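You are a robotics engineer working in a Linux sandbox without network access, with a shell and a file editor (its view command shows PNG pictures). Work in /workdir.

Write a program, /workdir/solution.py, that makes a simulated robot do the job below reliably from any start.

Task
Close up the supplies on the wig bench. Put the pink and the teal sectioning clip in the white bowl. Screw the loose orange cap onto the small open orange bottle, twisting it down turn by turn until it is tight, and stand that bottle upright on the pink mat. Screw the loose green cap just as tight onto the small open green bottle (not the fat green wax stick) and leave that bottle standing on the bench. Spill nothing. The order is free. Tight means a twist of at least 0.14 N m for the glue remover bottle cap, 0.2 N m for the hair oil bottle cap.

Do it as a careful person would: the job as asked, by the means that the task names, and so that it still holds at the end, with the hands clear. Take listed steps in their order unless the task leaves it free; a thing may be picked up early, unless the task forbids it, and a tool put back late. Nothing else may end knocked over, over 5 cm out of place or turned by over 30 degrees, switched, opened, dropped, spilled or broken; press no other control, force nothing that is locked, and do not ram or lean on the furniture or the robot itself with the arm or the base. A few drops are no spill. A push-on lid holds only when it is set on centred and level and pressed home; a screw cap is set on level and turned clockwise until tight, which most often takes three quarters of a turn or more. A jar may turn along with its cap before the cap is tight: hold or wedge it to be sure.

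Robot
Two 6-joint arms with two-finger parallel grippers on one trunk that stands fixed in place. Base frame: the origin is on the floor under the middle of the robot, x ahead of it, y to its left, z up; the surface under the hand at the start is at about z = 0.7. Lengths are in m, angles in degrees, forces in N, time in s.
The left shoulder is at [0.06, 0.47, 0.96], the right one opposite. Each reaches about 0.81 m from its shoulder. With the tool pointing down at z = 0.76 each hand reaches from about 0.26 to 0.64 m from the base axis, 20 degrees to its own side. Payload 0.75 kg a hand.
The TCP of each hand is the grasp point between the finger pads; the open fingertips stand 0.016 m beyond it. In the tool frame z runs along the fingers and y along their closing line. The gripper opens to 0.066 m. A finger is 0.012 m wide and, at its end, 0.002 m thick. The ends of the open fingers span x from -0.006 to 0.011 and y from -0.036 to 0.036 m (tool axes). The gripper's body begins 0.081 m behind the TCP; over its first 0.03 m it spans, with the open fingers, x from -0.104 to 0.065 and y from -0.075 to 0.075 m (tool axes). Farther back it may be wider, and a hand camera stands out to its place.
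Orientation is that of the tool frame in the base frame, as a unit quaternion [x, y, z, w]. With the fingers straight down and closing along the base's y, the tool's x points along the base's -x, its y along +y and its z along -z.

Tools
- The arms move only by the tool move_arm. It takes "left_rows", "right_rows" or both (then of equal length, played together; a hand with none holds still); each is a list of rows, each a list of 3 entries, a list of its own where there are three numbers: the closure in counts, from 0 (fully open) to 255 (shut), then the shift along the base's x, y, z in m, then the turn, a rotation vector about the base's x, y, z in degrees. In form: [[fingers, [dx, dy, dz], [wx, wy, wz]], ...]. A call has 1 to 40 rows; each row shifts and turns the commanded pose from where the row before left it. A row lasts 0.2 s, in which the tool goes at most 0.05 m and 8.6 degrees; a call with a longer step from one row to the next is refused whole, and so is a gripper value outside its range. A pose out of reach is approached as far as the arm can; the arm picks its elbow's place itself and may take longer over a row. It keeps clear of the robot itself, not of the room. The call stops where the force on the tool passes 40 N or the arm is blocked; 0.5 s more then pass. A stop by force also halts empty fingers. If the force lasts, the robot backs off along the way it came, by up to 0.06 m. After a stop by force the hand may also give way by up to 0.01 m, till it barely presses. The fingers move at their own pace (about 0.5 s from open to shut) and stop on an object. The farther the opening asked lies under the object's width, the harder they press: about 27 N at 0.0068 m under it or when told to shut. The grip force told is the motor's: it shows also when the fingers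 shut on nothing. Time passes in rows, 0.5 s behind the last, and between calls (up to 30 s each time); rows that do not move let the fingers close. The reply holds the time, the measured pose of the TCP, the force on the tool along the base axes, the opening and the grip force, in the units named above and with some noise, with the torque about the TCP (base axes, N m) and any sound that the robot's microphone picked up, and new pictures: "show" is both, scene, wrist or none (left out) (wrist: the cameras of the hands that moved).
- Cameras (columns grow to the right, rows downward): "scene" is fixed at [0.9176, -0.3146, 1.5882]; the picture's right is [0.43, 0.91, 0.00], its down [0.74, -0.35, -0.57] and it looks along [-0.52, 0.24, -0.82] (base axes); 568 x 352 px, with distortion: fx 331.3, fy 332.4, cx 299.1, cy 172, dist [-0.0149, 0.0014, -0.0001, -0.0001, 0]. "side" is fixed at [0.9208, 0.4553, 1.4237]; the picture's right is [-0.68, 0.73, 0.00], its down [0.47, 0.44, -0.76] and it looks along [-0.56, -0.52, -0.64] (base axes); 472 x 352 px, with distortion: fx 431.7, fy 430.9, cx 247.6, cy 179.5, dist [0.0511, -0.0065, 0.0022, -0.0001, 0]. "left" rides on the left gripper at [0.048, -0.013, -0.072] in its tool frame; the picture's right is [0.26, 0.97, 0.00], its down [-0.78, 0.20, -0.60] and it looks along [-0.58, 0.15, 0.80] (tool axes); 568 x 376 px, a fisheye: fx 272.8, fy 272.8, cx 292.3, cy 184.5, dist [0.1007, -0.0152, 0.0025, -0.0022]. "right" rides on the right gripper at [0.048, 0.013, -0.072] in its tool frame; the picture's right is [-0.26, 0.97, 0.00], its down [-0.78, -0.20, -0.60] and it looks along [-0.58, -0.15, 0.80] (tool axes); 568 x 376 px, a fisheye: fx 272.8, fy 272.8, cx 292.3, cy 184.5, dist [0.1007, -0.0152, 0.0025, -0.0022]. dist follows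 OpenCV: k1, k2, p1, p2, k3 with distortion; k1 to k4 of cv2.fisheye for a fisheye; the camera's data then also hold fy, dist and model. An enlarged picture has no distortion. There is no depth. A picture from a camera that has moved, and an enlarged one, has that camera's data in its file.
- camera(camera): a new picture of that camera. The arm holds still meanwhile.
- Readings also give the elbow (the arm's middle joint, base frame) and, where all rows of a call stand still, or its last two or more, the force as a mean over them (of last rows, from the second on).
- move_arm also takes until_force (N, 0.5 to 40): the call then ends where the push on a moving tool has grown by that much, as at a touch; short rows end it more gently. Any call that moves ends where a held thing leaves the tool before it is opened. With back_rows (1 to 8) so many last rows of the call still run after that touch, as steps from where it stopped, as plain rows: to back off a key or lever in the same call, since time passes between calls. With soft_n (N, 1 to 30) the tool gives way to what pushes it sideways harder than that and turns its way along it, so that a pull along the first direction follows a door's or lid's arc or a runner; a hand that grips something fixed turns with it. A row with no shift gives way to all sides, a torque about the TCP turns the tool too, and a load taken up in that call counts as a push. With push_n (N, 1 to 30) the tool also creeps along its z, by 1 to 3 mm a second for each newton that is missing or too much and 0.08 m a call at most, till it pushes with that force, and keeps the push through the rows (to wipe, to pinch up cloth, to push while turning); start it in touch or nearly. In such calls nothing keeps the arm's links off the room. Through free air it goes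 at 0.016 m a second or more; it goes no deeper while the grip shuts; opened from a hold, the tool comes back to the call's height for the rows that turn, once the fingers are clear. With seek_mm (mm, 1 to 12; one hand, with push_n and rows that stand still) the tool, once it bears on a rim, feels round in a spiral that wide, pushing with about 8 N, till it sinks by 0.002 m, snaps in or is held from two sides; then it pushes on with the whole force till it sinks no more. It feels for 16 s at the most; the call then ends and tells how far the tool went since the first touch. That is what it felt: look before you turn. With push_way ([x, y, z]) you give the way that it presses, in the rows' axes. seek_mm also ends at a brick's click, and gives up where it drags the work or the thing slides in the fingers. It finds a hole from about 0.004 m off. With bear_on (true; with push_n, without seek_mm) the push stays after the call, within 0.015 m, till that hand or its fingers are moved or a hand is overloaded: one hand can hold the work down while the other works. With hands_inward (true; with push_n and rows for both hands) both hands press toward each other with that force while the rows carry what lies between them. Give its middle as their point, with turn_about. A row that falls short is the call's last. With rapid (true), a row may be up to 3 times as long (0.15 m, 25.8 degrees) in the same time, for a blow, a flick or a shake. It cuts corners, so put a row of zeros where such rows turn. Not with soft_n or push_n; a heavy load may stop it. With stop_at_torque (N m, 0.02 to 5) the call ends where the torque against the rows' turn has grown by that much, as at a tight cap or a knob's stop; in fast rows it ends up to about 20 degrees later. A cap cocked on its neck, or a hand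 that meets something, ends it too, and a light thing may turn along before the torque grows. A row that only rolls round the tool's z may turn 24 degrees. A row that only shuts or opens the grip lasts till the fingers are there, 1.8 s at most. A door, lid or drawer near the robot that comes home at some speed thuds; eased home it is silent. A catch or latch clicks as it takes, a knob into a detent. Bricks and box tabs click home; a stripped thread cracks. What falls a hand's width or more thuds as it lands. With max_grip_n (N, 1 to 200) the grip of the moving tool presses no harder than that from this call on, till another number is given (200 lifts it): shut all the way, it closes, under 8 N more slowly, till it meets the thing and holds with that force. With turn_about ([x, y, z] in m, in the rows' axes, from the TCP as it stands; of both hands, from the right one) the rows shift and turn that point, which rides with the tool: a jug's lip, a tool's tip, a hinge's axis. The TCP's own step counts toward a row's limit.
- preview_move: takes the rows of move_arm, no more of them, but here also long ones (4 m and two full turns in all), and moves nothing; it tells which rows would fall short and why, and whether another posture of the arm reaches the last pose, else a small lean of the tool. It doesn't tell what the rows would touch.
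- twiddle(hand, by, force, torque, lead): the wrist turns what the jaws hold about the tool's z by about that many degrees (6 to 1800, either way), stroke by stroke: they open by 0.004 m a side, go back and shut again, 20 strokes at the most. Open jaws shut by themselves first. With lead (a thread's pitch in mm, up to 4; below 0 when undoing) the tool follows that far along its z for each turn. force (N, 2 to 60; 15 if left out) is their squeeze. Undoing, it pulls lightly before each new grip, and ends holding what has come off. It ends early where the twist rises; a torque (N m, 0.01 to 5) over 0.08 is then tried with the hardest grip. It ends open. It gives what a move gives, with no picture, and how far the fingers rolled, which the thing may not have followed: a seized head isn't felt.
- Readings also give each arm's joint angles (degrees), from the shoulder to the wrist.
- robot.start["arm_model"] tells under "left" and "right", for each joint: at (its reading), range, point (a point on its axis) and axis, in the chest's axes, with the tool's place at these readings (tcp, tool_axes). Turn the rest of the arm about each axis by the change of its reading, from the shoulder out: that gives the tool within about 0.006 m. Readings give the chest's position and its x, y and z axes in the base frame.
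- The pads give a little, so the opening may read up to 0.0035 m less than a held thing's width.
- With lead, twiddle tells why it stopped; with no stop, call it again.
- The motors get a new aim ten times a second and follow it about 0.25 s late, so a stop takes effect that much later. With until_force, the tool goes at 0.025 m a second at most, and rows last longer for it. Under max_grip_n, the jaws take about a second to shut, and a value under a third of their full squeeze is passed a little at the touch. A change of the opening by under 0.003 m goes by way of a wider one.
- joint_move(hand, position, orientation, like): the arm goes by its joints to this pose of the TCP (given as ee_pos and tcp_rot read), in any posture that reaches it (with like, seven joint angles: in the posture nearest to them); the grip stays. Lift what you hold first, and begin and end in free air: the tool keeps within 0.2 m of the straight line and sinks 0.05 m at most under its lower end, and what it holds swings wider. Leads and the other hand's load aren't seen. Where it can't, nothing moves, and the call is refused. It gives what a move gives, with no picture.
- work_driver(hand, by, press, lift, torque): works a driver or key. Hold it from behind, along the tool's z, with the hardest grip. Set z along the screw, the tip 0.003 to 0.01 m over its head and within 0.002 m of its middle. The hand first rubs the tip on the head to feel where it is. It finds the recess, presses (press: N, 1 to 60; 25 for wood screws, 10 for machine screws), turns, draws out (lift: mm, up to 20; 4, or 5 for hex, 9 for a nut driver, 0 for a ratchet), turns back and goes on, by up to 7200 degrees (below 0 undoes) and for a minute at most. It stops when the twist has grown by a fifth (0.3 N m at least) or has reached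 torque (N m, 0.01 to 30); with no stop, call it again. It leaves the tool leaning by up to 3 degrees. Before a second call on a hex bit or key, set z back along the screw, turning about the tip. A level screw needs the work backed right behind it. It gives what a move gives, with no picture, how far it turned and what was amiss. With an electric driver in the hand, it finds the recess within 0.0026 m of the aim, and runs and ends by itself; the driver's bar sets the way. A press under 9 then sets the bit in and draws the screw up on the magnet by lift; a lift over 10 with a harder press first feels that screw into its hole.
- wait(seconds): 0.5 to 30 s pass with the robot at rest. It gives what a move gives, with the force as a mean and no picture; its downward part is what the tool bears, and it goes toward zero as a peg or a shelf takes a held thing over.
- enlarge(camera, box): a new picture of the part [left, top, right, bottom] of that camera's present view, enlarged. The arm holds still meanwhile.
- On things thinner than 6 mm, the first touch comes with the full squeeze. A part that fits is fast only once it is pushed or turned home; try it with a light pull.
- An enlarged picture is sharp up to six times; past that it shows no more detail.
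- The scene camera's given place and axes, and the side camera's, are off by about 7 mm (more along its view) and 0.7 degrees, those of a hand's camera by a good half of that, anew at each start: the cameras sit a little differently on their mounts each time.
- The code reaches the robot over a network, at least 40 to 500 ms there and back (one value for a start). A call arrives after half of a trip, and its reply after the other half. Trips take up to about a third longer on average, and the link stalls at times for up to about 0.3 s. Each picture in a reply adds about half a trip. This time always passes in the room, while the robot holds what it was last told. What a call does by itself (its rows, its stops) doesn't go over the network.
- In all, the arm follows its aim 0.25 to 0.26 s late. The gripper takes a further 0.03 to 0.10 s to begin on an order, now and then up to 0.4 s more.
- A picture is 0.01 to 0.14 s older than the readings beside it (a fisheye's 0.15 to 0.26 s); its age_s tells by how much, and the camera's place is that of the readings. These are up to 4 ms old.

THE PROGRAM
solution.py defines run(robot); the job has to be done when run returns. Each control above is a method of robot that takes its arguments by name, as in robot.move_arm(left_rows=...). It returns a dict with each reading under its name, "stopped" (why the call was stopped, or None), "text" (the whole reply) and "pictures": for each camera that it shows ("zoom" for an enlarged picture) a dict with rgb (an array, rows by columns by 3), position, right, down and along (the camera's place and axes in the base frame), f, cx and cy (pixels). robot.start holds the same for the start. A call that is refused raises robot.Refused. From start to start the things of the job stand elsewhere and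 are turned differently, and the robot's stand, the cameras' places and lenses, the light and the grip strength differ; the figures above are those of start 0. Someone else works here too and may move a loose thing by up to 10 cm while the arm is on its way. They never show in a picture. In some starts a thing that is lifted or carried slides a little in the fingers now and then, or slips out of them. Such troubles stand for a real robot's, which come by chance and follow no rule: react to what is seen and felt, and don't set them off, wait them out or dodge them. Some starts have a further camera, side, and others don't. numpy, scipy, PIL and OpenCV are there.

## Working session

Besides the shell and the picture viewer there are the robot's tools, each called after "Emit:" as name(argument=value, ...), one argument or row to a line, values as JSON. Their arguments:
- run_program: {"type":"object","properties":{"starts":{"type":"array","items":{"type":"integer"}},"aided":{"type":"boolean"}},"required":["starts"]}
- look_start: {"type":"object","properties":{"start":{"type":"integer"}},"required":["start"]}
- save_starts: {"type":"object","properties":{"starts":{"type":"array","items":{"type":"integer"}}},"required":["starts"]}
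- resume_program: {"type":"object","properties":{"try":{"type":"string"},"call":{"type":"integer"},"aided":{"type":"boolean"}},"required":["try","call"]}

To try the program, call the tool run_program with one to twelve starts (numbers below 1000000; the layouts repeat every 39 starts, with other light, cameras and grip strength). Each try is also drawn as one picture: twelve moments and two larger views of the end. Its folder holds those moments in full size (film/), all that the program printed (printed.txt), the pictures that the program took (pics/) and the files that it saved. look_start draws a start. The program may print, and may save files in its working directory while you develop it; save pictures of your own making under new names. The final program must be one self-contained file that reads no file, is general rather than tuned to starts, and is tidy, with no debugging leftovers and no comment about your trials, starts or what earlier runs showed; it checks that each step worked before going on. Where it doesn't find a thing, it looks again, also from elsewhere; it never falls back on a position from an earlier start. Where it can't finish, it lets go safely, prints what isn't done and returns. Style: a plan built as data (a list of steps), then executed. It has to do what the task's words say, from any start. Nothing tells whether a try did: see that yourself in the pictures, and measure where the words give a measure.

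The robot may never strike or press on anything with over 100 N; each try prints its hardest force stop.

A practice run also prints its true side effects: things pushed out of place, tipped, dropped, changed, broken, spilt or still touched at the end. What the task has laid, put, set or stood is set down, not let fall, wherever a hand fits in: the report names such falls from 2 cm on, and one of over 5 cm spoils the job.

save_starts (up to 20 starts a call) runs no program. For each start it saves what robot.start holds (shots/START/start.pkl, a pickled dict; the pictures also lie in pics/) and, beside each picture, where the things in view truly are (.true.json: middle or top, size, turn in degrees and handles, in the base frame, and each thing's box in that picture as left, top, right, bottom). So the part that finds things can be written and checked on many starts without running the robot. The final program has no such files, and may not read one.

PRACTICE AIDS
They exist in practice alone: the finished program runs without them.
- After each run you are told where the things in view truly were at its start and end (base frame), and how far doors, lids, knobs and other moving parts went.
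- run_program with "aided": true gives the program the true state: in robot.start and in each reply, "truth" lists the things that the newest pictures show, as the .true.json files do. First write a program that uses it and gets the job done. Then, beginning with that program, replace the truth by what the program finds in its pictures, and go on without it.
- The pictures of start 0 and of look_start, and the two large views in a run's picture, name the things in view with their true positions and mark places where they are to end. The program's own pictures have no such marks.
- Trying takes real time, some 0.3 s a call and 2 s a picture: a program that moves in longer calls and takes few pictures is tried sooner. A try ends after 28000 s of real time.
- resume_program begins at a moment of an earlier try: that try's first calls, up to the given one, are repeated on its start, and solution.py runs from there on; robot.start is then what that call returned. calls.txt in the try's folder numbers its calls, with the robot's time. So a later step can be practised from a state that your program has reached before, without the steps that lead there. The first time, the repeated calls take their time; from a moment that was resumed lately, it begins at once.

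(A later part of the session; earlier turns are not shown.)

```bash
cd /workdir && cat src/10_base.py src/20_view.py src/30_bench.py src/35_things.py
```

```text
"""Close up the supplies on the wig bench.

The job is built as a list of steps (make_plan) and then executed (run). The scene camera gives a
map of the bench top. Every picture of a hand camera is matched against that map, which tells where
the hand truly is; things are found by colour and measured by their outlines.
"""
import copy
import itertools
import re
from dataclasses import dataclass, replace
from typing import Callable

import cv2
import numpy as np
from scipy.optimize import least_squares
from scipy.spatial import cKDTree
from scipy.spatial.transform import Rotation

BENCH = 0.70
UP = np.array([0.0, 0.0, 1.0])

CAP_RADIUS, CAP_BORE, CAP_HEIGHT = 0.012, 0.0099, 0.016
BOTTLE_RADIUS, BOTTLE_HEIGHT = 0.0172, 0.093
LABEL_BOTTOM, LABEL_TOP = 0.009, 0.0562
COLLAR_RADIUS, COLLAR_HEIGHT = 0.0117, 0.0767
NECK_RADIUS, NECK_FOOT, MOUTH_RADIUS = 0.0096, 0.0782, 0.0079
BOWL_RADIUS, BOWL_FOOT_RADIUS, BOWL_HEIGHT = 0.0655, 0.047, 0.057
CLIP_BACK_WIDTH, CLIP_HINGE = 0.013, np.array([-0.02, 0, 0])
# From a clip's handle to its tip: the place along it, the height of its back and the width of its underside.
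CLIP_SECTIONS = [(-0.055, 0.0216, 0.014), (-0.026, 0.013, 0.0146), (-0.008, 0.013, 0.015), (0.0246, 0.0092, 0.011),
                 (0.0553, 0.0034, 0.0082)]
MAT_HEIGHT = 0.003
SEATED, SCREWED = 0.0835, 0.081  # height of the cap's rim on the bottle

FULL_OPENING = 0.066
FINGERTIP = 0.016


class Trouble(Exception):
    """A step did not work out; it may be tried again."""


# ---------------------------------------------------------------- geometry

def turn(vector):
    """Rotation matrix of a rotation vector in degrees."""
    return Rotation.from_rotvec(vector, degrees=True).as_matrix()


def turn_of(matrix):
    return Rotation.from_matrix(matrix).as_rotvec(degrees=True)


def about_y(angle):
    c, s = np.cos(np.radians(angle)), np.sin(np.radians(angle))
    return np.array([[c, 0, s], [0, 1, 0], [-s, 0, c]])


def about_z(angle):
    c, s = np.cos(np.radians(angle)), np.sin(np.radians(angle))
    return np.array([[c, -s, 0], [s, c, 0], [0, 0, 1]])


def heading(angle):
    """Level unit vector(s) at an angle in degrees."""
    a = np.radians(angle)
    return np.stack([np.cos(a), np.sin(a), np.zeros_like(a)], -1)


def bearing(vector):
    return np.degrees(np.arctan2(vector[..., 1], vector[..., 0]))


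def wrap(angle, period=360.0):
    return (angle + period / 2) % period - period / 2


def norm(vector):
    return np.linalg.norm(vector, axis=-1)


def unit(vector):
    return vector / (norm(vector)[..., None] + 1e-12)


def apart(a, b):
    """Distance seen from above."""
    return norm((a - b)[..., :2])


def over(point, height):
    """The point at that height over the bench."""
    return np.array([point[0], point[1], BENCH + height])


def tilt_of(axis):
    return np.degrees(np.arccos(np.clip(axis[2], -1, 1)))


def first(entry):
    return entry[0]


def lattice(*axes):
    return np.array(list(itertools.product(*axes)), float)


def span(half, step):
    return np.arange(-half, half + step / 2, step)


def ring(radius, heights, angles=range(0, 360, 30)):
    return np.array([radius * heading(float(angle)) + height * UP for angle in angles for height in heights])


def filled(corners):
    """Points all through the convex body with these corners."""
    starts, ends = np.triu_indices(len(corners), 1)
    return np.linspace(corners[starts], corners[ends], 7).reshape(-1, 3)


@dataclass(eq=False)
class Pose:
    p: np.ndarray
    R: np.ndarray

    def __matmul__(self, other):
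        return Pose(self.p + self.R @ other.p, self.R @ other.R)

    def __call__(self, points):
        return self.p + np.asarray(points) @ self.R.T

    def inverse(self):
        return Pose(-self.R.T @ self.p, self.R.T)

    def shifted(self, shift):
        return Pose(self.p + shift, self.R)

    def nudged(self, change):
        """Shifted by change[:3] (mm) and turned by change[3:] (degrees)."""
        return Pose(self.p + change[:3] / 1000, turn(change[3:]) @ self.R)

    def change_to(self, other):
        return np.r_[1000 * (other.p - self.p), turn_of(other.R @ self.R.T)]

    def along(self, distance):
        """Shifted along its own z."""
        return self.shifted(distance * self.R[:, 2])

    def rolled(self, angle):
        """Turned about its own z."""
        return Pose(self.p, self.R @ about_z(angle))


def upright(point, yaw=0.0):
    return Pose(np.array(point, float), about_z(yaw))


# ---------------------------------------------------------------- pictures

WOOD_CHROMA = np.array([0.13, -0.11], np.float32)
# Hue angle, its tolerance and the least saturation, in the plane of log(R/G) and log(B/G).
HUES = {"orange": (298, 18, 0.38), "green": (214, 18, 0.19), "teal": (178, 17, 0.16), "pink": (27, 22, 0.22)}


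def blur(image, sigma):
    return cv2.GaussianBlur(image, (0, 0), sigma)


def shrink(image, factor):
    return image if factor == 1 else cv2.resize(image, None, fx=1 / factor, fy=1 / factor, interpolation=cv2.INTER_AREA)


def erode(mask, size):
    return cv2.erode(mask.astype(np.uint8), np.ones((size, size), np.uint8)) > 0


def dilate(mask, size):
    return ~erode(mask == 0, size)


def opened(mask, size):
    return cv2.morphologyEx(mask.astype(np.uint8), cv2.MORPH_OPEN, np.ones((size, size), np.uint8))


def patches(mask):
    """Numbers the connected patches of a mask from 1 on."""
    return cv2.connectedComponents(mask.astype(np.uint8))[1]


def pick(image, pixels):
    """The image's values at fractional pixels; zero outside it."""
    flat = pixels.reshape(-1, 2).astype(np.float32)
    padded = np.resize(flat, (len(flat) // 512 + 1, 512, 2))
    values = cv2.remap(image, padded, None, cv2.INTER_LINEAR)
    return values.reshape((-1,) + image.shape[2:])[:len(flat)].reshape(pixels.shape[:-1] + image.shape[2:])


class View:
    """A picture with its camera. `free` is 1 where the robot does not hide the scene."""

    def __init__(self, picture, camera=None):
        self.camera = camera
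        axes = np.array([picture["right"], picture["down"], picture["along"]], float).T
        self.pose = Pose(np.array(picture["position"], float), Rotation.from_matrix(axes).as_matrix())
        self.focal = np.array([picture["f"], picture.get("fy", picture["f"])])
        self.centre = np.array([picture["cx"], picture["cy"]])
        self.model, self.dist = picture.get("model"), picture.get("dist")
        self.rgb = np.asarray(picture["rgb"])
        red, green, blue = cv2.split(np.log(blur(self.rgb.astype(np.float32), 0.6) + 20))
        self.tones = cv2.merge([(red + green + blue) / 3, red - green, blue - green])
        self.wood = np.array([5.0, *WOOD_CHROMA], np.float32)
        self.free = np.zeros(self.rgb.shape[:2], np.float32)
        self.free[2:-2, 2:-2] = 1
        if self.model == "fisheye":
            rows, columns = np.indices(self.free.shape)
            self.free[np.hypot(columns - self.centre[0], rows - self.centre[1]) > 1.15 * self.focal[0]] = 0

    def project(self, points):
        local = (points - self.pose.p) @ self.pose.R
        k = self.dist
        if self.model == "fisheye":
            radius = np.hypot(local[..., 0], local[..., 1]) + 1e-12
            angle = np.minimum(np.arctan2(radius, local[..., 2]), 1.5)
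            flat = local[..., :2] * (angle * np.polyval([*k[::-1], 1], angle ** 2) / radius)[..., None]
        else:
            flat = np.clip(local[..., :2] / np.maximum(local[..., 2:], 1e-3), -20, 20)
            if k is not None:
                x, y = flat[..., 0], flat[..., 1]
                square = np.minimum(x * x + y * y, 2)
                gain = np.polyval([k[4], k[1], k[0], 1], square)
                flat = np.stack([x * gain + 2 * k[2] * x * y + k[3] * (square + 2 * x * x),
                                 y * gain + 2 * k[3] * x * y + k[2] * (square + 2 * y * y)], -1)
        return flat * self.focal + self.centre

    def scale(self, point):
        """Pixels per metre at that point."""
        return self.focal[0] / norm(point - self.pose.p)

    def sees(self, points):
        return pick(self.free, self.project(points)) > 0.99

    def hide(self, points, margin=0.0):
        """Marks the convex body round these points as hiding the scene."""
        points = points[(points - self.pose.p) @ self.pose.R[:, 2] > 0.005]
        if len(points) > 2:
            hull = cv2.convexHull(np.round(self.project(points)).astype(np.int32))
            cv2.fillConvexPoly(self.free, hull, 0)
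            cv2.polylines(self.free, [hull], True, 0, 1 + int(2 * margin * self.scale(points.mean(0))))

    def without(self, things, margin=0.003):
        view = copy.copy(self)
        view.free = self.free.copy()
        for thing in things:
            view.hide(thing.points(), margin)
        return view

    def unmasked(self):
        view = copy.copy(self)
        view.free = np.pad(np.ones_like(self.free[2:-2, 2:-2]), 2)
        return view

    def strength(self, colour):
        """How much of that colour each pixel has."""
        light = self.tones[..., 0] - self.wood[0]
        if colour in ("light", "dark"):
            return light if colour == "light" else -light
        chroma = self.tones[..., 1:] - self.wood[1:] + WOOD_CHROMA
        along, across = (chroma @ heading(HUES[colour][0] + a)[:2].astype(np.float32) for a in (0, 90))
        return np.maximum(along - 0.5 * np.abs(across), 0)

    def mask(self, colour):
        """1 where a pixel has that colour, else 0."""
        light = self.tones[..., 0] - self.wood[0]
        chroma = self.tones[..., 1:] - self.wood[1:] + WOOD_CHROMA
        if colour == "white":
            found = (norm(chroma) < 0.1) & (light > -0.15)
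        elif colour == "wood":
            found = (norm(chroma - WOOD_CHROMA) < 0.085) & (light > -0.5)
        elif colour == "plain":
            found = self.mask("white") + self.mask("wood") > 0
        else:
            hue, tolerance, saturation = HUES[colour]
            found = (np.abs(wrap(bearing(chroma) - hue)) < tolerance) & (norm(chroma) > saturation)
        return found.astype(np.float32)


# ---------------------------------------------------------------- outlines
# An outline is a list of (points, tangents, outward directions, colour inside), in the thing's frame.

def arc(radius, height, angles, colour, outward=None):
    radial = heading(angles)
    out = radial if outward is None else np.broadcast_to(outward, radial.shape)
    return radius * radial + height * UP, heading(angles + 90), out, colour


def segment(start, end, outward, colour, count=10):
    points = np.linspace(start, end, count)
    return points, np.broadcast_to(unit(points[-1] - points[0]), points.shape), \
        np.broadcast_to(outward, points.shape), colour


def flanks(radius, bottom, top, eye, colour):
    """The two sides of an upright cylinder as the eye sees them."""
    half = np.degrees(np.arccos(min(radius / norm(eye[:2]), 1)))
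    sides = heading(bearing(eye) + np.array([-half, half]))
    return [segment(radius * side + bottom * UP, radius * side + top * UP, side, colour) for side in sides]


def cap_outline(colour, eye):
    near, around = bearing(eye) + np.linspace(-75, 75, 21), np.arange(0.0, 360, 12)
    return [arc(CAP_RADIUS - 0.0003, CAP_HEIGHT - 0.0002, near + (180 if eye[2] > CAP_HEIGHT else 0), colour, UP),
            *flanks(CAP_RADIUS, 0.001, CAP_HEIGHT - 0.001, eye, colour),
            arc(CAP_RADIUS, 0, near + (0 if eye[2] > 0 else 180), colour, -UP),
            *([arc(CAP_BORE, 0, around, "light", -heading(around))] if eye[2] < 0 else [])]


def body_outline(colour, eye):
    near = bearing(eye) + np.linspace(-60, 60, 17)
    return [arc(BOTTLE_RADIUS, LABEL_BOTTOM, near, colour, -UP), arc(BOTTLE_RADIUS, LABEL_TOP, near, colour, UP),
            *flanks(BOTTLE_RADIUS, LABEL_BOTTOM + 0.003, LABEL_TOP - 0.008, eye, colour),
            arc(COLLAR_RADIUS, COLLAR_HEIGHT, bearing(eye) + np.linspace(-75, 75, 17), colour,
                UP if eye[2] < COLLAR_HEIGHT else -UP)]


def bottle_outline(colour, eye):
    near, around = bearing(eye) + np.linspace(-75, 75, 17), np.arange(0.0, 360, 12)
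    if eye[2] < COLLAR_HEIGHT:
        return body_outline(colour, eye) + [arc(NECK_RADIUS, BOTTLE_HEIGHT, near, "light", UP)]
    return body_outline(colour, eye) + [arc(NECK_RADIUS, NECK_FOOT, near, colour, UP),
                                        arc(MOUTH_RADIUS, BOTTLE_HEIGHT, around, "light", -heading(around))]


def closed_outline(colour, eye):
    cap = cap_outline(colour, eye - SCREWED * UP)
    return body_outline(colour, eye) + [(points + SCREWED * UP, *rest) for points, *rest in cap[:3]]


def bowl_outline(colour, eye):
    return [arc(BOWL_RADIUS, BOWL_HEIGHT - 0.0005, np.arange(0.0, 360, 5), "light")]


def clip_corners(side):
    """The upper and the lower edge of one side of a clip."""
    x, height, width = np.transpose(CLIP_SECTIONS)
    return np.c_[x, np.full_like(x, side * CLIP_BACK_WIDTH / 2), height], np.c_[x, side * width / 2, np.zeros_like(x)]


def clip_outline(colour, eye):
    parts = []
    for side in (-1, 1):
        upper, lower = clip_corners(side)
        spread = [side * (edge - eye)[:, 1:2] / (eye - edge)[:, 2:] for edge in (upper, lower)]
        rim = np.where(spread[0] > spread[1], upper, lower)
        parts += [segment(start, end, [0, side, 0], colour, 5) for start, end in zip(rim, rim[1:])]
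    for index, end in ((0, -1), (-1, 1)):
        x, _, z = (upper if end * (upper[index, 0] - eye[0]) > 0 else lower)[index]
        parts.append(segment([x, -0.004, z], [x, 0.004, z], [end, 0, 0], colour, 6))
    return parts


FINGER_EDGES = [((0.0094, 0.0031, 0.0135), (0.0131, 0.0099, -0.0040), (1, 0, 0)),
                ((0.0070, -0.0005, 0.0158), (0.0, -0.0005, 0.0158), (0, -1, 0)),
                ((-0.0014, -0.0002, 0.0135), (-0.0098, 0.0021, -0.0100), (0, -1, 0))]


def finger_outline(colour, eye):
    """The ends of the fully open fingers."""
    inner = np.array([0, FULL_OPENING / 2, 0])
    return [segment((start + inner) * side, (end + inner) * side, outward * side, colour)
            for start, end, outward in np.array(FINGER_EDGES) for side in ([1, 1, 1], [1, -1, 1])]


def find_edges(view, outline, pose, reach, channels):
    """For each visible outline point: the point, the edge's pixel near it, its normal and its contrast."""
    found = []
    for points, tangents, outward, colour in outline:
        if colour not in channels:
            channels[colour] = blur(view.strength(colour), 0.8)
        pixels = view.project(pose(points))
        normals = unit(view.project(pose(points + 1e-4 * tangents)) - pixels)[:, ::-1] * [1, -1]
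        normals *= np.sign(((view.project(pose(points + 1e-4 * outward)) - pixels) * normals).sum(1))[:, None]
        half = max(reach * view.scale(pose.p), 2.5)
        steps = span(half, 0.25)
        line = pixels[:, None] + steps[:, None] * normals[:, None]
        inside, outside = (pick(channels[colour], line + side * normals[:, None]) for side in (-1.5, 1.5))
< truncated lines 387-461 >
...round.shape[:2], TALLEST, np.float32)
        self.top = np.zeros(self.heights.shape, np.uint8)
        self.votes = {name: np.zeros_like(self.heights) for name in ("all", "plain", "mat", "cord")}

    def flatten(self, view, level, window):
        """The view's tones on a window of the map, and where they are valid."""
        finer = max(level // 2, 1)
        points = self.points[finer][tuple(slice(a // finer, b // finer) for a, b in window)]
        pixels = view.project(points).astype(np.float32)
        steep = apart(points, view.pose.p) < 3 * (view.pose.p[2] - BENCH)
        tones, free = (cv2.remap(image, pixels, None, cv2.INTER_LINEAR) for image in (view.tones, view.free))
        return shrink(tones, level // finer), shrink(free * steep, level // finer) > 0.99

    def window(self, view):
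        """The rows and columns of the map that the view shows, or None."""
        whole = [(0, size) for size in self.points[1].shape[:2]]
        cells = np.argwhere(self.flatten(view, 8, whole)[1]) * 8
        if len(cells) < 30:
            return None
        return [(max(low - 16, 0), min(high + 24, size)) for low, high, (_, size) in zip(cells.min(0), cells.max(0), whole)]

    def wood_tone(self, view, middle):
        points = self.ground[(apart(self.ground, middle) < 0.3) & view.sees(self.ground)]
        tones = pick(view.tones, view.project(points))
        tones = tones[tones[:, 0] > 4.4]
        return np.median(tones, 0) if len(tones) > 100 else view.wood

    def add(self, view):
        """Takes the view's texture into the map; bare wood counts most."""
        window = self.window(view)
        for level in LEVELS if window else ():
            tones, valid = self.flatten(view, level, window)
            wooden = (norm(tones[..., 1:] - view.wood[1:]) < 0.06) & (np.abs(tones[..., 0] - view.wood[0]) < 0.3)
            weight = (valid * (0.2 + blur(wooden.astype(np.float32), 3) ** 2))[..., None]
            part = tuple(slice(a // level, b // level) for a, b in window)
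            self.total[level][part] += weight * texture(tones, valid)
            self.weight[level][part] += weight

    def register(self, view):
        """Corrects the view's pose by matching it to the map. Returns the share and the points that match."""
        window, start, share, matched = self.window(view), view.pose, 0.0, None
        prior = np.diag(1 / np.square([20, 20, 20, 4, 4, 4]))
        for level, rounds in zip(LEVELS, (7, 4, 4, 3) if window else ()):
            part = tuple(slice(a // level, b // level) for a, b in window)
            known = self.weight[level][part][..., 0] > 0
            mapped = self.total[level][part] / (self.weight[level][part] + 1e-6)
            mapped /= np.sqrt(blur((mapped ** 2).sum(2), 4) + 0.05)[..., None]
            for _ in range(rounds):
                tones, valid = self.flatten(view, level, window)
                valid &= known
                shown = texture(tones, valid)
                both, old, new = (blur(a.sum(2) * valid, 4) for a in (mapped * shown, mapped ** 2, shown ** 2))
                alike = np.clip(both / np.sqrt(old * new + 1e-4) + (0.5 if level == 8 else 0), 0, 1)
                weight = (alike if level == 8 else alike ** 2 / (1.1 - alike)) * erode(valid, 5) / 60
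                used = weight > 3e-4
                rays = (self.points[level][part][used] - view.pose.p)[:, None]
                dx, dy = (slope[used] for slope in np.gradient((mapped + shown) / 2, CELL * level, axis=(0, 1)))
                shift = np.stack([dx, dy, -(dx * rays[..., 0] + dy * rays[..., 1]) / rays[..., 2]], -1)
                jacobian = np.concatenate([shift / 1000, np.radians(np.cross(rays, shift))], -1).reshape(-1, 6)
                weighted = jacobian.T * np.repeat(weight[used], 3)
                so_far = start.change_to(view.pose)
                view.pose = view.pose.nudged(np.linalg.solve(
                    weighted @ jacobian + prior, weighted @ (shown - mapped)[used].ravel() - prior @ so_far))
            share = np.sum(valid & (alike > 0.6)) / max(valid.sum(), 3000)
            matched = self.points[level][part][erode(valid & (alike > 0.5), 21)]
        return share, matched

    def extend(self, points):
        """Notes that these points lie on the bench top, which is convex."""
        cells = np.r_[np.argwhere(self.top)[:, ::-1], self.cells(points)].astype(np.int32)
        if len(cells):
            cv2.fillConvexPoly(self.top, cv2.convexHull(cells), 1)

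    def learn(self, view, things):
        """Notes what else than these things the view shows. What it looks through, to wood or mat, is free."""
        view = view.without(things)
        clear = erode((view.mask("wood") + opened(view.mask("pink"), 15)) * view.free, 3).astype(np.float32)
        for height in np.arange(0, TALLEST, 0.01):
            unsure = self.heights > height
            through = pick(clear, view.project(self.ground[unsure] + (height + 0.003) * UP)) > 0.99
            self.heights[unsure] = np.where(through, height, self.heights[unsure])
        for thing in things:
            self.heights[apart(self.ground, thing.pose.p) < thing.shape.radius + 0.025] = 0
        pixels = view.project(self.points[2] + 0.003 * UP)
        seen = shrink(pick(view.free, pixels), 2) > 0.99
        seen &= apart(self.ground, view.pose.p) < 1.7 * (view.pose.p[2] - BENCH)
        weight = seen / np.maximum(norm(self.ground - view.pose.p), 0.2) ** 2
        lines = cv2.morphologyEx(pick(view.strength("dark"), pixels), cv2.MORPH_TOPHAT, np.ones((5, 5), np.uint8))
        lines = (lines > 0.3) & erode(pick(view.free, pixels) > 0.99, 3)
        shares = {"all": np.ones_like(lines), "cord": dilate(lines, 3), "plain": pick(view.mask("plain"), pixels),
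                  "mat": pick(view.mask("pink"), pixels) - 0.5}
        for name, votes in self.votes.items():
            votes += weight * shrink(shares[name].astype(np.float32), 2) - 0.2 * seen * votes

    def cells(self, points):
        """Where points lie on `ground`, as pixels."""
        return (points - self.ground[0, 0])[..., 1::-1] / (4 * CELL)

    def corded(self):
        return self.votes["cord"] > 0.35 * self.votes["all"]

    def covered(self):
        return (self.votes["plain"] < 0.6 * self.votes["all"]) | self.corded()

    def tall_points(self):
        tall = np.where(self.ground[..., 0] < TRUNK_FRONT, TALLEST, self.heights * opened(self.heights > 0.025, 2))
        return np.concatenate([self.ground[tall > height] + height * UP for height in np.arange(0.005, TALLEST, 0.02)])

    def low_points(self):
        return self.ground[self.covered()] + 0.003 * UP

    def depth(self, region):
        """How far each cell lies inside the region."""
        return 4 * CELL * cv2.distanceTransform(np.pad(region, 1).astype(np.uint8), cv2.DIST_L2, 5)[1:-1, 1:-1]

    def bare(self):
        """For each cell, the radius of the bare bench round it."""
        return np.minimum(self.depth(~self.covered()), self.depth(self.top) - 0.01)

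    def doubt_mat(self):
        """Lets the next pictures outweigh what is known of the mat."""
        self.votes["mat"] *= 0.05

    def mat(self):
        """For each cell, how far it lies inside the mat, the largest pink patch."""
        depth = self.depth(self.votes["mat"] > 0)
        labels = patches(depth > 0.026)
        return depth * (labels == 1 + np.bincount(labels.ravel(), minlength=2)[1:].argmax())


# ---------------------------------------------------------------- the things

@dataclass(eq=False)
class Shape:
    """A kind of thing. Its frame has the origin in the middle of the underside; a clip's x runs to its tip.

    probes are groups of (points, colour or None for its own, wanted) that tell it in a picture; for
    round things their x points to the camera. balls (x, y, z, radius) stand for it when it is carried.
    """
    name: str
    outline: Callable
    points: np.ndarray
    probes: list
    balls: np.ndarray = None
    width: float = 0.0
    opening: float = FULL_OPENING
    tolerance: float = 0.0007

    def __post_init__(self):
        self.radius, self.height = norm(self.points[:, :2]).max(), self.points[:, 2].max()


CAP = Shape(
    "cap", cap_outline, ring(CAP_RADIUS, (0, CAP_HEIGHT / 2, CAP_HEIGHT)),
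    [(np.r_[ring(0.007, [CAP_HEIGHT], range(0, 360, 60)), ring(0.009, [0.007], (-40, 0, 40))], None, True),
     (ring(0.019, [0], (-40, 0, 40)), None, False),
     (ring(0.019, [CAP_HEIGHT + 0.003], (140, 180, 220)), None, False),
     *[(ring(0.019, [0.008], (side * 65, side * 90, side * 115)), None, False) for side in (-1, 1)],
     (np.r_[ring(0.026, [0], range(-90, 91, 30)), ring(0.026, [CAP_HEIGHT], range(90, 271, 30))], "plain", True)],
    balls=np.array([[0, 0, 0.008, 0.014]]), width=2 * CAP_RADIUS, opening=0.044)
BOTTLE = Shape(
    "bottle", bottle_outline, np.r_[ring(BOTTLE_RADIUS, np.linspace(0, 0.068, 6)), CAP.points + SCREWED * UP],
    [(ring(BOTTLE_RADIUS - 0.002, (0.018, 0.028, 0.038, 0.047), (-40, 0, 40)), None, True),
     (ring(BOTTLE_RADIUS - 0.002, [0.066], (-50, -17, 17, 50)), "white", True),
     (np.r_[ring(0.025, (0.015, 0.04), (-90, 90)), ring(0.023, [0], (-45, 0, 45))], None, False),
     (ring(0.012, (0.106, 0.116), (120, 180, 240)), None, False)],
    balls=lattice([0], [0], (0.014, 0.036, 0.058, 0.08), [0.019]), width=2 * BOTTLE_RADIUS, opening=0.06)
CLOSED_BOTTLE, BOTTLE_BODY = replace(BOTTLE, outline=closed_outline), replace(BOTTLE, outline=body_outline)
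BOWL = Shape(
    "bowl", bowl_outline,
    np.concatenate([ring(radius, [height], range(0, 360, 10))
                    for radius, height in np.linspace((BOWL_FOOT_RADIUS, 0), (BOWL_RADIUS, BOWL_HEIGHT), 5)]),
    [(np.r_[ring(0.056, [BOWL_HEIGHT], range(0, 360, 20)), ring(0.03, [0.04], range(0, 360, 60))], None, True),
     (ring(0.075, [BOWL_HEIGHT], range(80, 281, 20)), None, False),
     (ring(0.085, [0], range(-60, 61, 20)), "wood", True)],
    tolerance=0.0018)
CLIP = Shape(
    "clip", clip_outline, filled(np.concatenate([*clip_corners(-1), *clip_corners(1)])),
    [*[(lattice(np.linspace(0, end * 0.048, 7), [0], [0.009]), None, True) for end in (-1, 1)],
     *[(lattice(span(0.048, 0.016), [side * 0.024], [0.008]), None, False) for side in (-1, 1)],
     *[(lattice((end * 0.075, end * 0.087), [0], [0.008]), None, False) for end in (-1, 1)],
     (lattice(span(0.048, 0.024), (-0.028, 0.028), [0.008]), "plain", True)],
    balls=lattice(span(0.045, 0.015), [0], [0.009], [0.013]), width=0.015, opening=0.027, tolerance=0.0009)


@dataclass(eq=False)
class Thing:
    colour: str
    shape: Shape
    pose: Pose = None  # None till it is found
    base: "Thing" = None  # what it has been put in or on
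    home: Pose = None  # where it was first seen

    def __str__(self):
        return f"the {self.colour} {self.shape.name}"

    def points(self):
        return self.pose(self.shape.points)

    def drop(self):
        """Notes that it is to be looked for on the bench under its last place."""
        self.pose, self.base = upright(over(self.pose.p, 0), bearing(self.pose.R[:, 0])), None

    def candidates(self, views, spots):
        """The likeliest places for it among the spots, as (score, pose), the best first."""
        colours = {colour or self.colour for _, colour, _ in self.shape.probes}
        masks = [{colour: view.mask(colour) for colour in colours} for view in views]
        middle = spots + self.shape.probes[0][0][0, 2] * UP
        hints = sum(pick(mask[self.colour] * view.free, view.project(middle)) for view, mask in zip(views, masks))
        spots = spots[hints > 0.3 * np.maximum(sum(view.sees(middle) for view in views), 1)]
        yaws = np.arange(0.0, 180, 5) if self.shape is CLIP else np.zeros(1)
        spots, yaws = np.repeat(spots, len(yaws), 0), np.tile(yaws, len(spots))
        scores = np.ones(len(spots))
        for local, colour, wanted in self.shape.probes:
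            hits, seen = 0.0, 0.0
            for view, mask in zip(views, masks):
                angles = (yaws if self.shape is CLIP else bearing(view.pose.p - spots))[:, None]
                pixels = view.project(spots[:, None] + local[:, :1] * heading(angles)
                                      + local[:, 1:2] * heading(angles + 90) + local[:, 2:] * UP)
                free, coloured = pick(view.free, pixels), pick(mask[colour or self.colour], pixels)
                hits, seen = hits + free * (coloured if wanted else 1 - coloured), seen + free
            scores *= ((hits + (0.025 if wanted else 0.04)) / (seen + 0.05)).mean(1) ** (0.6 if colour else 1)
            spots, yaws, scores = (part[scores > 0.15] for part in (spots, yaws, scores))
        found = []
        while len(scores) and len(found) < 3:
            best = scores.argmax()
            found.append((scores[best], upright(spots[best], yaws[best])))
            others = (apart(spots, spots[best]) > 0.06) & (scores > 0.5 * found[0][0])
            spots, yaws, scores = (part[others] for part in (spots, yaws, scores))
        return found

    def fit(self, view, pose, leeway, doubt=0.2):
        """Its pose in the view, near the given one, and the share of its outline found.

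        A clip is taken to lie the other way round if that fits better by `doubt`.
        """
        if self.shape is not CLIP:
            return fit_outline(view, self.shape.outline, self.colour, pose, leeway, self.shape.tolerance)
        same, reverse = (fit_outline(view, CLIP.outline, self.colour, start, (*leeway[:3], 0, 0, 6), CLIP.tolerance)
                         for start in (pose, pose.rolled(180)))
        return reverse if reverse[1] > same[1] + doubt else same

    def overflow(self, view, pose):
        """The share of the patch of its colour that lies outside it in this pose."""
        outside = view.unmasked().without([replace(self, pose=pose)], 0.002).free > 0
        labels = patches(view.mask(self.colour))
        patch = np.isin(labels, labels[~outside]) & (labels > 0)
        return np.sum(patch & outside) / max(patch.sum(), 1)

    def cord_in(self, view):
        """The points round it, in its own frame, at which the view shows a cord: dark, grey and long."""
        steps = span(0.09, 0.001)
        points = lattice(steps, steps, [0.004]).reshape(len(steps), -1, 3)
        pixels = view.project(self.pose(points))
        seen = pick(view.free, pixels) > 0.99
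        levels = np.log(pick(blur(view.rgb.astype(np.float32), 1.5), pixels) + 3)
        red, green, blue = np.moveaxis(levels - np.median(levels[seen], 0), -1, 0)
        grey = (blue - red > 0.25 + 0.25 * green) & (blue - red < 0.6) & (np.abs(red + blue - 2 * green) < 0.25)
        cord = opened(erode(dilate(seen & grey & (green < -0.42), 5), 5), 3)
        labels = patches(dilate(cord, 5)) * cord
        cord = np.isin(labels, labels[gaps(points, CLIP_FOOT) > 0.02]) & (labels > 0)
        return points[::3, ::3][cord[::3, ::3]]
```

```bash
cd /workdir && sed -n '/^def find_edges/,$p' src/20_view.py; sed -n 1,45p src/30_bench.py; cat src/40_arm.py
```

```text
def find_edges(view, outline, pose, reach, channels):
    """For each visible outline point: the point, the edge's pixel near it, its normal and its contrast."""
    found = []
    for points, tangents, outward, colour in outline:
        if colour not in channels:
            channels[colour] = blur(view.strength(colour), 0.8)
        pixels = view.project(pose(points))
        normals = unit(view.project(pose(points + 1e-4 * tangents)) - pixels)[:, ::-1] * [1, -1]
        normals *= np.sign(((view.project(pose(points + 1e-4 * outward)) - pixels) * normals).sum(1))[:, None]
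        half = max(reach * view.scale(pose.p), 2.5)
        steps = span(half, 0.25)
        line = pixels[:, None] + steps[:, None] * normals[:, None]
        inside, outside = (pick(channels[colour], line + side * normals[:, None]) for side in (-1.5, 1.5))
        fall = inside - outside
        best = (fall * (1 - 0.4 * (steps / half) ** 2)).argmax(1)
        index = np.arange(len(points))
        seen = pick(view.free, pixels) > 0.99
        found.append([part[seen] for part in (points, line[index, best], normals, fall[index, best])])
    return [np.concatenate(part) for part in zip(*found)]


def search_outline(view, outline, pose, leeway):
    """The shift (mm), within twice the leeway, that gives the outline the most contrast."""
    shares = lattice(*[np.linspace(-1, 1, 2 * int(way) + 1) * (way >= 1) for way in leeway])
    shifts, contrast = 2 * shares * leeway, np.zeros(len(shares))
    for points, _, outward, colour in outline:
        channel = blur(view.strength(colour), max(0.0005 * view.scale(pose.p), 0.8))
        inner, outer = (view.project(pose(points + side * outward) + shifts[:, None] / 1000) for side in (-0.0012, 0.0012))
        fall = np.clip(pick(channel, inner) - pick(channel, outer), -0.3, 0.3)
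        contrast += (fall * pick(view.free, outer) * view.sees(pose(points))).sum(1)
    return shifts[np.argmax(contrast * (1 - 0.1 * norm(shares) ** 2))]


def fit_outline(view, outline, colour, pose, leeway, tolerance=0.0006):
    """Moves the pose, within its leeway (mm and degrees), till the outline lies on the picture's edges.

    The edges may all lie a little outside or inside. Returns the pose and the share of the outline found.
    """
    leeway, channels, support = np.maximum(leeway, 1e-3), {}, 0.0
    shift = search_outline(view, outline(colour, pose.inverse()(view.pose.p)), pose, leeway[:3])
    slack = max(tolerance / 2 * view.scale(pose.p), 0.6)
    x = np.r_[shift / leeway[:3], np.zeros(4)]
    for share in (1, 0.6, 0.35, 0.2, 0.2):
        now = pose.nudged(x[:6] * leeway)
        points, edges, normals, contrast = find_edges(
            view, outline(colour, now.inverse()(view.pose.p)), now, 0.004 * share, channels)
        weight = np.clip((contrast - 0.02) / 0.05, 0, 1)
        if weight.sum() < 8:
            return pose, 0.0

        def misses(y):
            return ((view.project(pose.nudged(y[:6] * leeway)(points)) - edges) * normals).sum(1) / slack + 0.3 * y[6]

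        for softness in (6, 3, 1.5) if share > 0.5 else (2, 1):
            trust = 0.5 * np.sqrt(weight / (1 + (misses(x) / softness / max(1, 4 * share)) ** 2))
            x = least_squares(lambda y: np.r_[trust * misses(y), y], x, method="lm", max_nfev=30).x
        support = np.mean(weight * (np.abs(misses(x)) < 2))
    return pose.nudged(x[:6] * leeway), support


# ---------------------------------------------------------------- the bench map

CELL = 0.0015
LEVELS = (8, 4, 2, 1)
TALLEST = 0.13
TRUNK_FRONT, TRUNK_TOP, TRUNK_MARGIN = 0.161, 0.821, 0.017


def texture(tones, valid):
    """Band-passed tones of even contrast."""
    weight = valid.astype(np.float32)[..., None]
    fine, coarse = (blur(tones * weight, s) / (blur(weight, s)[..., None] + 1e-4) for s in (1.2, 3.6))
    band = (fine - coarse) * weight
    power = blur((band * band).sum(2), 3.6) / (blur(weight, 3.6) + 1e-4)
    return band / np.sqrt(power + 1.5e-5)[..., None]


class Bench:
    """The bench top as seen from above: its texture, its extent, and what lies and stands on it."""

    def __init__(self):
        x, y = np.meshgrid(0.11 + CELL * np.arange(544), -0.84 + CELL * np.arange(1120), indexing="ij")
        points = np.dstack([x, y, np.full_like(x, BENCH)]).astype(np.float32)
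        self.points = {level: shrink(points, level) for level in LEVELS}
        self.total = {level: np.zeros_like(self.points[level]) for level in LEVELS}
        self.weight = {level: np.zeros_like(self.points[level][..., :1]) for level in LEVELS}
        self.ground = self.points[4]
        self.heights = np.full(self.ground.shape[:2], TALLEST, np.float32)
        self.top = np.zeros(self.heights.shape, np.uint8)
        self.votes = {name: np.zeros_like(self.heights) for name in ("all", "plain", "mat", "cord")}

    def flatten(self, view, level, window):
        """The view's tones on a window of the map, and where they are valid."""
        finer = max(level // 2, 1)
        points = self.points[finer][tuple(slice(a // finer, b // finer) for a, b in window)]
        pixels = view.project(points).astype(np.float32)
        steep = apart(points, view.pose.p) < 3 * (view.pose.p[2] - BENCH)
        tones, free = (cv2.remap(image, pixels, None, cv2.INTER_LINEAR) for image in (view.tones, view.free))
        return shrink(tones, level // finer), shrink(free * steep, level // finer) > 0.99

    def window(self, view):
        """The rows and columns of the map that the view shows, or None."""
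        whole = [(0, size) for size in self.points[1].shape[:2]]
        cells = np.argwhere(self.flatten(view, 8, whole)[1]) * 8
        if len(cells) < 30:
# ---------------------------------------------------------------- the arms

UPPER_ARM, FOREARM, HAND, CRANK = 0.30585, 0.3, 0.19974, 11.227
JOINT_LOW = np.array([-170, -100, 20, -90, -100, -172])
JOINT_HIGH = np.array([170, 68, 172, 90, 122, 172])
FINGER_CORNERS = np.array([[-0.004, 0, 0.017], [0.011, 0, 0.017], [-0.004, 0.004, 0.017], [0.011, 0.004, 0.017],
                           [-0.03, 0, -0.06], [0.024, 0, -0.06], [-0.03, 0.04, -0.06], [0.024, 0.04, -0.06],
                           [0.02, 0.024, -0.03]])
FINGER_BALLS = np.array([[0.003, 0.001, 0.011, 0.006], [0.003, 0.004, 0, 0.008], [0.002, 0.008, -0.015, 0.013],
                         [0, 0.013, -0.032, 0.018], [-0.003, 0.02, -0.055, 0.026]])
HAND_BALLS = np.array([[0.048, 0.01, -0.08, 0.022], [0, 0.055, -0.1, 0.025], [0, 0.02, -0.1, 0.03]])
WRIST_BALLS = np.array([[-0.08, 0, -0.11, 0.03], [0, 0, -0.14, 0.04], [0, 0, -0.2, 0.04]])
TRAVEL_HEIGHT, STEADYING_HEIGHT = 0.16, 0.058
SHORTFALL = re.compile(r"out of reach.*?row (\d+).*?short by ([\d.]+) m and ([\d.]+) degrees")
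# The likely size of an arm's flaws: six joint offsets, three sags, and the map's shift (mm), turn and stretch (%).
FLAW_SIZES = np.array([1.5, 1.5, 1.5, 3, 3, 3, 0.7, 0.7, 0.5, 15, 15, 2, 0.3, 0.3, 0.7, 1.4])
MAP_MIDDLE = upright([0.45, 0, BENCH])
SIGHTING_ERROR = np.array([1.5, 1.5, 1.2, 0.3, 0.3, 0.3])


def tool_axes(yaw, lean=0.0, roll=0.0):
    """Fingers down, then swung by `lean` toward the heading `yaw`, then rolled about themselves."""
    return about_z(yaw) @ about_y(180 - lean) @ about_z(roll)


def between(start, end, count):
    """Poses on the straight way from start to end, without the start."""
    change = start.change_to(end)
    return [start.nudged(change * share) for share in np.arange(1, count + 1) / count]


def strides(start, end, shift, angle):
    """How many steps it takes from start to end, with no more than that shift and that angle in each."""
    return int(max(norm(end.p - start.p) / shift, norm(turn_of(end.R @ start.R.T)) / angle)) + 1


def traced(poses, shift=0.015, angle=8):
    """The way through these poses in short steps."""
    steps = poses[:1]
    for start, end in zip(poses, poses[1:]):
        steps += between(start, end, strides(start, end, shift, angle))
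    return steps


def sideways(tool):
    return tool.R[2, 2] > -0.3


def hand_balls(opening):
    """Balls (x, y, z, radius) in the tool frame that make up a hand."""
    half = np.r_[FINGER_BALLS + [0, opening / 2, 0, 0], HAND_BALLS]
    return np.r_[half, half * [1, -1, 1, 1], WRIST_BALLS]


OPEN_HAND = hand_balls(FULL_OPENING)


def placed(balls, pose):
    return np.c_[pose(balls[:, :3]), balls[:, 3]]


def surfaces(balls):
    """Points on each of the balls."""
    return balls[:, None, :3] + balls[:, None, 3:] * unit(lattice(*[(-1, 0, 1)] * 3))


def levers(joints):
    """How far the upper arm, the forearm and the hand each stand out."""
    return np.sin(np.radians(np.cumsum(joints[[1, 2, 4]]) + [CRANK, 0, 0])) * [UPPER_ARM, FOREARM, HAND]


def joint_errors(joints, flaws):
    """How far each joint truly lies from its reading."""
    elbow, wrist, tip = levers(joints)
    return flaws[:6] + [0, flaws[6] * (3 * elbow + 2 * wrist + tip), flaws[7] * (3 * wrist + 1.5 * tip), 0, flaws[8] * 5 * tip, 0]


def footing(flaws):
    """The robot's base frame on the bench map."""
    return MAP_MIDDLE.nudged(flaws[9:15]) @ MAP_MIDDLE.inverse()


def stretch(point, flaws):
    """How far the error in the map's scale shifts a point."""
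    return flaws[15] / 100 * (point - MAP_MIDDLE.p)


def joint_lags(joints):
    """How far each joint trails its command when it goes down and when it goes up."""
    elbow, wrist, tip = levers(joints)
    return np.array([[-0.15, -1.55 - 5 * elbow, -0.8 + 2 * tip, -0.2, -0.25 - 2 * tip, -0.2],
                     [0.15, 0.6 - 1.9 * (elbow + wrist + tip), 0.15 + tip, 0.2, 0.25 - tip, 0.2]])


class Arm:
    """One arm. Poses are those on the bench map unless they are called motor poses."""

    def __init__(self, link, side):
        self.link, self.side = link, side
        self.mirror = -1 if side == "left" else 1
        self.shoulder = np.array([0.06, -0.47 * self.mirror, 0.96])
        self.flaws, self.sightings, self.footing = np.zeros(len(FLAW_SIZES)), [], upright(np.zeros(3))
        self.aim, self.trim = self.idle_aim(), np.zeros((2, 6))
        self.opening = FULL_OPENING
        self.mount = None  # the camera in the tool frame
        self.held, self.load = None, None  # the carried thing, and its pose in the tool frame

    def read(self, name):
        return np.array(self.link.readings[f"{self.side}_{name}"])

    def reading(self):
        return Pose(self.read("ee_pos"), Rotation.from_quat(self.read("tcp_rot")).as_matrix())

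    def idle_aim(self):
        """The motor pose that holds the arm where it has been stopped."""
        joints = self.inverse(self.reading())
        return self.forward(joints + 0.7 * joint_lags(joints).mean(0))

    def azimuth(self, point):
        return bearing(point - self.shoulder)

    def pose(self):
        joints = self.inverse(self.reading())
        pose = self.footing @ self.forward(joints + joint_errors(joints, self.flaws))
        return pose.shifted(stretch(over(pose.p, 0), self.flaws))

    def joints(self, pose):
        """The joint readings at which the tool truly has this pose."""
        joints = self.inverse(self.footing.inverse() @ pose.shifted(-stretch(over(pose.p, 0), self.flaws)))
        return joints - joint_errors(joints - self.flaws[:6], self.flaws)

    def found_at(self, pose, anchor):
        """Notes where the tool is now, as told from that point of the map, and works out the flaws from all sightings."""
        self.sightings = [sighting for sighting in self.sightings if norm(sighting[0].p - pose.p) > 0.04]
        self.sightings.append((pose, anchor, self.inverse(self.reading())))

        def misses(flaws):
            base = footing(flaws)
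            return np.array([
                seen.shifted(-stretch(point, flaws)).change_to(base @ self.forward(joints + joint_errors(joints, flaws)))
                for seen, point, joints in self.sightings]) / SIGHTING_ERROR

        for softness in (8, 3, 2):
            trust = 1 / np.hypot(1, norm(misses(self.flaws)) / softness)[:, None]
            self.flaws = least_squares(lambda x: np.r_[(trust * misses(x)).ravel(), x / FLAW_SIZES], self.flaws, max_nfev=3).x
        self.footing = footing(self.flaws)

    def forward(self, joints):
        base = about_z(self.mirror * joints[0])
        upper, fore = base @ about_y(joints[1] + CRANK), base @ about_y(joints[1] + joints[2])
        axes = fore @ about_z(self.mirror * joints[3]) @ about_y(joints[4]) @ about_z(self.mirror * joints[5])
        return Pose(self.shoulder + UPPER_ARM * upper[:, 2] + FOREARM * fore[:, 2] + HAND * axes[:, 2], axes)

    def inverse(self, motor):
        wrist = motor.p - HAND * motor.R[:, 2] - self.shoulder
        reach = norm(wrist)
        raised, dropped = (np.degrees(np.arccos(min((a * a + reach * reach - b * b) / (2 * a * reach), 1)))
                           for a, b in ((UPPER_ARM, FOREARM), (FOREARM, UPPER_ARM)))
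        upper, fore = tilt_of(wrist / reach) - raised, tilt_of(wrist / reach) + dropped
        rest = (about_z(bearing(wrist)) @ about_y(fore)).T @ motor.R
        sign = 1 if abs(bearing(rest[:, 2])) < (65 if sideways(motor) else 115) else -1
        roll, bend = bearing(sign * rest[:, 2]), sign * tilt_of(rest[:, 2])
        twist = bearing(((about_z(roll) @ about_y(bend)).T @ rest)[:, 0])
        return np.array([self.mirror * bearing(wrist), upper - CRANK, fore - upper + CRANK,
                         self.mirror * roll, bend, self.mirror * twist])

    def reaches(self, pose, spare=0.0):
        joints = self.joints(pose.shifted(spare * heading(self.azimuth(pose.p))))
        bend = -joints[4] if sideways(pose) else joints[4]
        if bend < 12 or np.any((joints < JOINT_LOW) | (joints > JOINT_HIGH)):
            return False
        x, _, z, radius = placed(OPEN_HAND, self.forward(joints)).T
        clearance = np.hypot(np.maximum(x - TRUNK_FRONT, 0), np.maximum(z - TRUNK_TOP, 0)) - radius
        return clearance.min() > TRUNK_MARGIN + 1.3 * spare

    def way_out(self, tool):
        """Where the fingers are just clear of what they were round, and where the hand is clear of everything."""
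        near = tool.along(-0.035)
        rise = max(BENCH + TRAVEL_HEIGHT - near.p[2], 0)
        high = near.shifted(rise * UP) if sideways(tool) else near.along(rise / tool.R[2, 2])
        wrist = high.along(-HAND).p - self.shoulder
        return near, high.shifted(-unit(wrist) * np.clip(norm(wrist) - 0.58, 0, 0.015))

    def strain(self, pose):
        """A cost for a twisted wrist and a stretched arm."""
        joints = self.joints(pose)
        return (0.3 * (joints[5] / 90) ** 2 + 0.3 * (joints[3] / 45) ** 2
                + max(joints[1] - 62, 0) ** 2 / 30 + max(45 - joints[2], 0) ** 2 / 200)

    def lookout(self, inward, distance=0.33, lean=-10):
        """A pose high over the bench, turned by that angle toward the other arm."""
        yaw = self.mirror * inward
        return Pose(over(self.shoulder + distance * heading(yaw), 0.32), tool_axes(yaw, lean))

    def send(self, aims):
        """Commands these motor poses one after the other, as far as the arm can follow."""
        steps, closure = [self.aim], int(round(255 * (1 - self.opening / FULL_OPENING)))
        for aim in aims:
            steps += between(steps[-1], aim, strides(steps[-1], aim, 0.048, 8.3))
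        for index in range(0, len(steps) - 1, 40):
            part = steps[index:index + 41]
            changes = [start.change_to(end) for start, end in zip(part, part[1:])]
            rows = [[closure, (change[:3] / 1000).tolist(), change[3:].tolist()] for change in changes]
            self.aim = part[-1]
            short = SHORTFALL.search(self.move("move_arm", **{f"{self.side}_rows": rows}))
            if short:
                row = int(short[1]) - 1
                sizes = norm(changes[row].reshape(2, 3))
                missing = sizes @ [1000 * float(short[2]), float(short[3])] / (sizes @ sizes + 1e-9)
                self.aim = part[row].nudged(changes[row] * max(1 - missing, 0))
                return

    def move(self, name, **arguments):
        reply = self.link.call(name, **arguments)
        if self.held:
            self.held.pose = self.pose() @ self.load
        if reply["stopped"]:
            self.aim, self.trim = self.idle_aim(), np.zeros((2, 6))
            raise Trouble(f"the {self.side} arm {reply['stopped'].split(';')[0]}")
        if self.held and not self.grips(self.held):
            raise Trouble(f"{self.held} has left the fingers")
        return reply["text"]

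    def glide(self, goal, speed=0.06, free=True):
        """Goes straight to the goal, leading each joint by its lag. In free air it learns the lags."""
        start, end = self.reading(), self.forward(self.joints(goal))
        count = strides(start, end, 0.2 * speed, 6)
        before = self.inverse(start)
        lag, aims = self.inverse(self.aim) - before, []
        for pose in between(start, end, count):
            joints = self.inverse(pose)
            rising, moving = joints > before, np.abs(joints - before) * count > 0.04
            lag = np.where(moving, np.choose(rising, joint_lags(joints) + self.trim), lag)
            aims.append(self.forward(joints + lag))
            before = joints
        self.send(aims + aims[-1:])
        leeway = 0.014 + 0.1 * max(speed - 0.07, 0)
        if free and not self.bears():
            missing = np.clip(joints - self.inverse(self.reading()), -0.6, 0.6) * moving
            self.trim = np.clip(self.trim + missing * [~rising, rising], -0.9, 0.9)
            leeway += 5 * self.uncreep()
        if free and norm(self.reading().p - end.p) > leeway:
            self.trim = np.zeros((2, 6))
            raise Trouble(f"the {self.side} hand met something")

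    def uncreep(self):
        """The motors' aim creeps from where it is reckoned to be. A stretched elbow's lag tells by how much."""
        joints, wrist = self.inverse(self.reading()), self.aim.along(-HAND).p - self.shoulder
        lag = self.inverse(self.aim)[2] - joints[2]
        excess = np.clip(lag - np.clip(lag, *joint_lags(joints)[:, 2] + [-0.3, 0.3]), -2.5, 2.5)
        if joints[2] > 55 or abs(excess) < 0.4:
            return 0.0
        creep = FOREARM * np.sin(np.radians(joints[2] - CRANK) / 2) * np.radians(excess)
        self.aim, self.trim = self.aim.shifted(creep * unit(wrist)), np.zeros((2, 6))
        return abs(creep)

    def bears(self):
        """Whether more pushes up on the hand than the joints' friction accounts for."""
        return self.read("ft_force")[2] > 17

    def rest(self):
        """Takes the lead off the joints, so that they do not creep on."""
        joints = self.inverse(self.reading())
        self.send([self.forward(joints + (joint_lags(joints) + self.trim).mean(0))])

    def is_at(self, goal, tolerance):
        pose = self.pose()
        return norm((pose.p - goal.p) * [1, 1, 0.7]) < tolerance and norm(turn_of(pose.R @ goal.R.T)) < 800 * tolerance

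    def settle(self, goal, tolerance=0.0015, speed=0.06):
        for _ in range(6):
            self.glide(goal, speed)
            if self.is_at(goal, tolerance) or self.bears():
                break
        self.rest()

    def swing(self, goal):
        """Goes by the joints, through free air."""
        joints = self.joints(goal)
        joints += np.choose(joints > self.inverse(self.reading()), joint_lags(joints))
        aim = self.forward(joints)
        self.move("joint_move", hand=self.side, position=aim.p.tolist(), like=np.insert(joints, 2, 0).tolist(),
                  orientation=Rotation.from_matrix(aim.R).as_quat().tolist())
        self.aim, self.trim = aim, np.zeros((2, 6))

    def press(self, depth):
        """Bears down on what is under the hand, by aiming that far below it."""
        self.send([self.aim.shifted(-depth * UP)])

    def twist(self, angle):
        """Rolls the hand clockwise and returns the torque that is read against it."""
        self.send([self.aim.rolled(angle)])
        return -self.read("moment") @ self.reading().R[:, 2]

    def grip(self, opening):
        if opening != self.opening:
            self.opening = opening
            self.send([self.aim])

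    def grips(self, thing):
        narrowest = 2 * NECK_RADIUS if thing.shape.name == "bottle" else thing.shape.width
        return narrowest - 0.005 < self.read("width") < thing.shape.width + 0.002

    def steadied(self):
        """The pose of the bottle that stands on the bench between the fingers."""
        pose = self.pose() @ self.load
        return upright(pose.along(STEADYING_HEIGHT).p - STEADYING_HEIGHT * UP, bearing(pose.R[:, 0]))

    def fingers(self):
        """Points all through each finger."""
        corners = FINGER_CORNERS + [0, self.read("width") / 2 - 0.0005, 0]
        return [self.pose()(filled(corners * [1, side, 1])) for side in (1, -1)]

    def body(self):
        """Points on each of the balls that make up the arm."""
        pose, elbow = self.pose(), self.read("elbow")
        links = np.r_[np.linspace(self.shoulder, elbow, 7), np.linspace(elbow, pose.along(-HAND).p, 7)]
        return np.r_[surfaces(np.c_[links, np.full(len(links), 0.05)]), pose(surfaces(hand_balls(self.read("width"))))]


class Link:
    """The calls to the robot, and its latest readings."""

    def __init__(self, robot):
        self.robot, self.readings = robot, robot.start

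    def call(self, name, **arguments):
        try:
            reply = getattr(self.robot, name)(**arguments)
        except self.robot.Refused as refusal:
            raise Trouble(f"{name} was refused: {refusal}") from refusal
        if "left_ee_pos" in reply:
            self.readings = reply
        return reply
```

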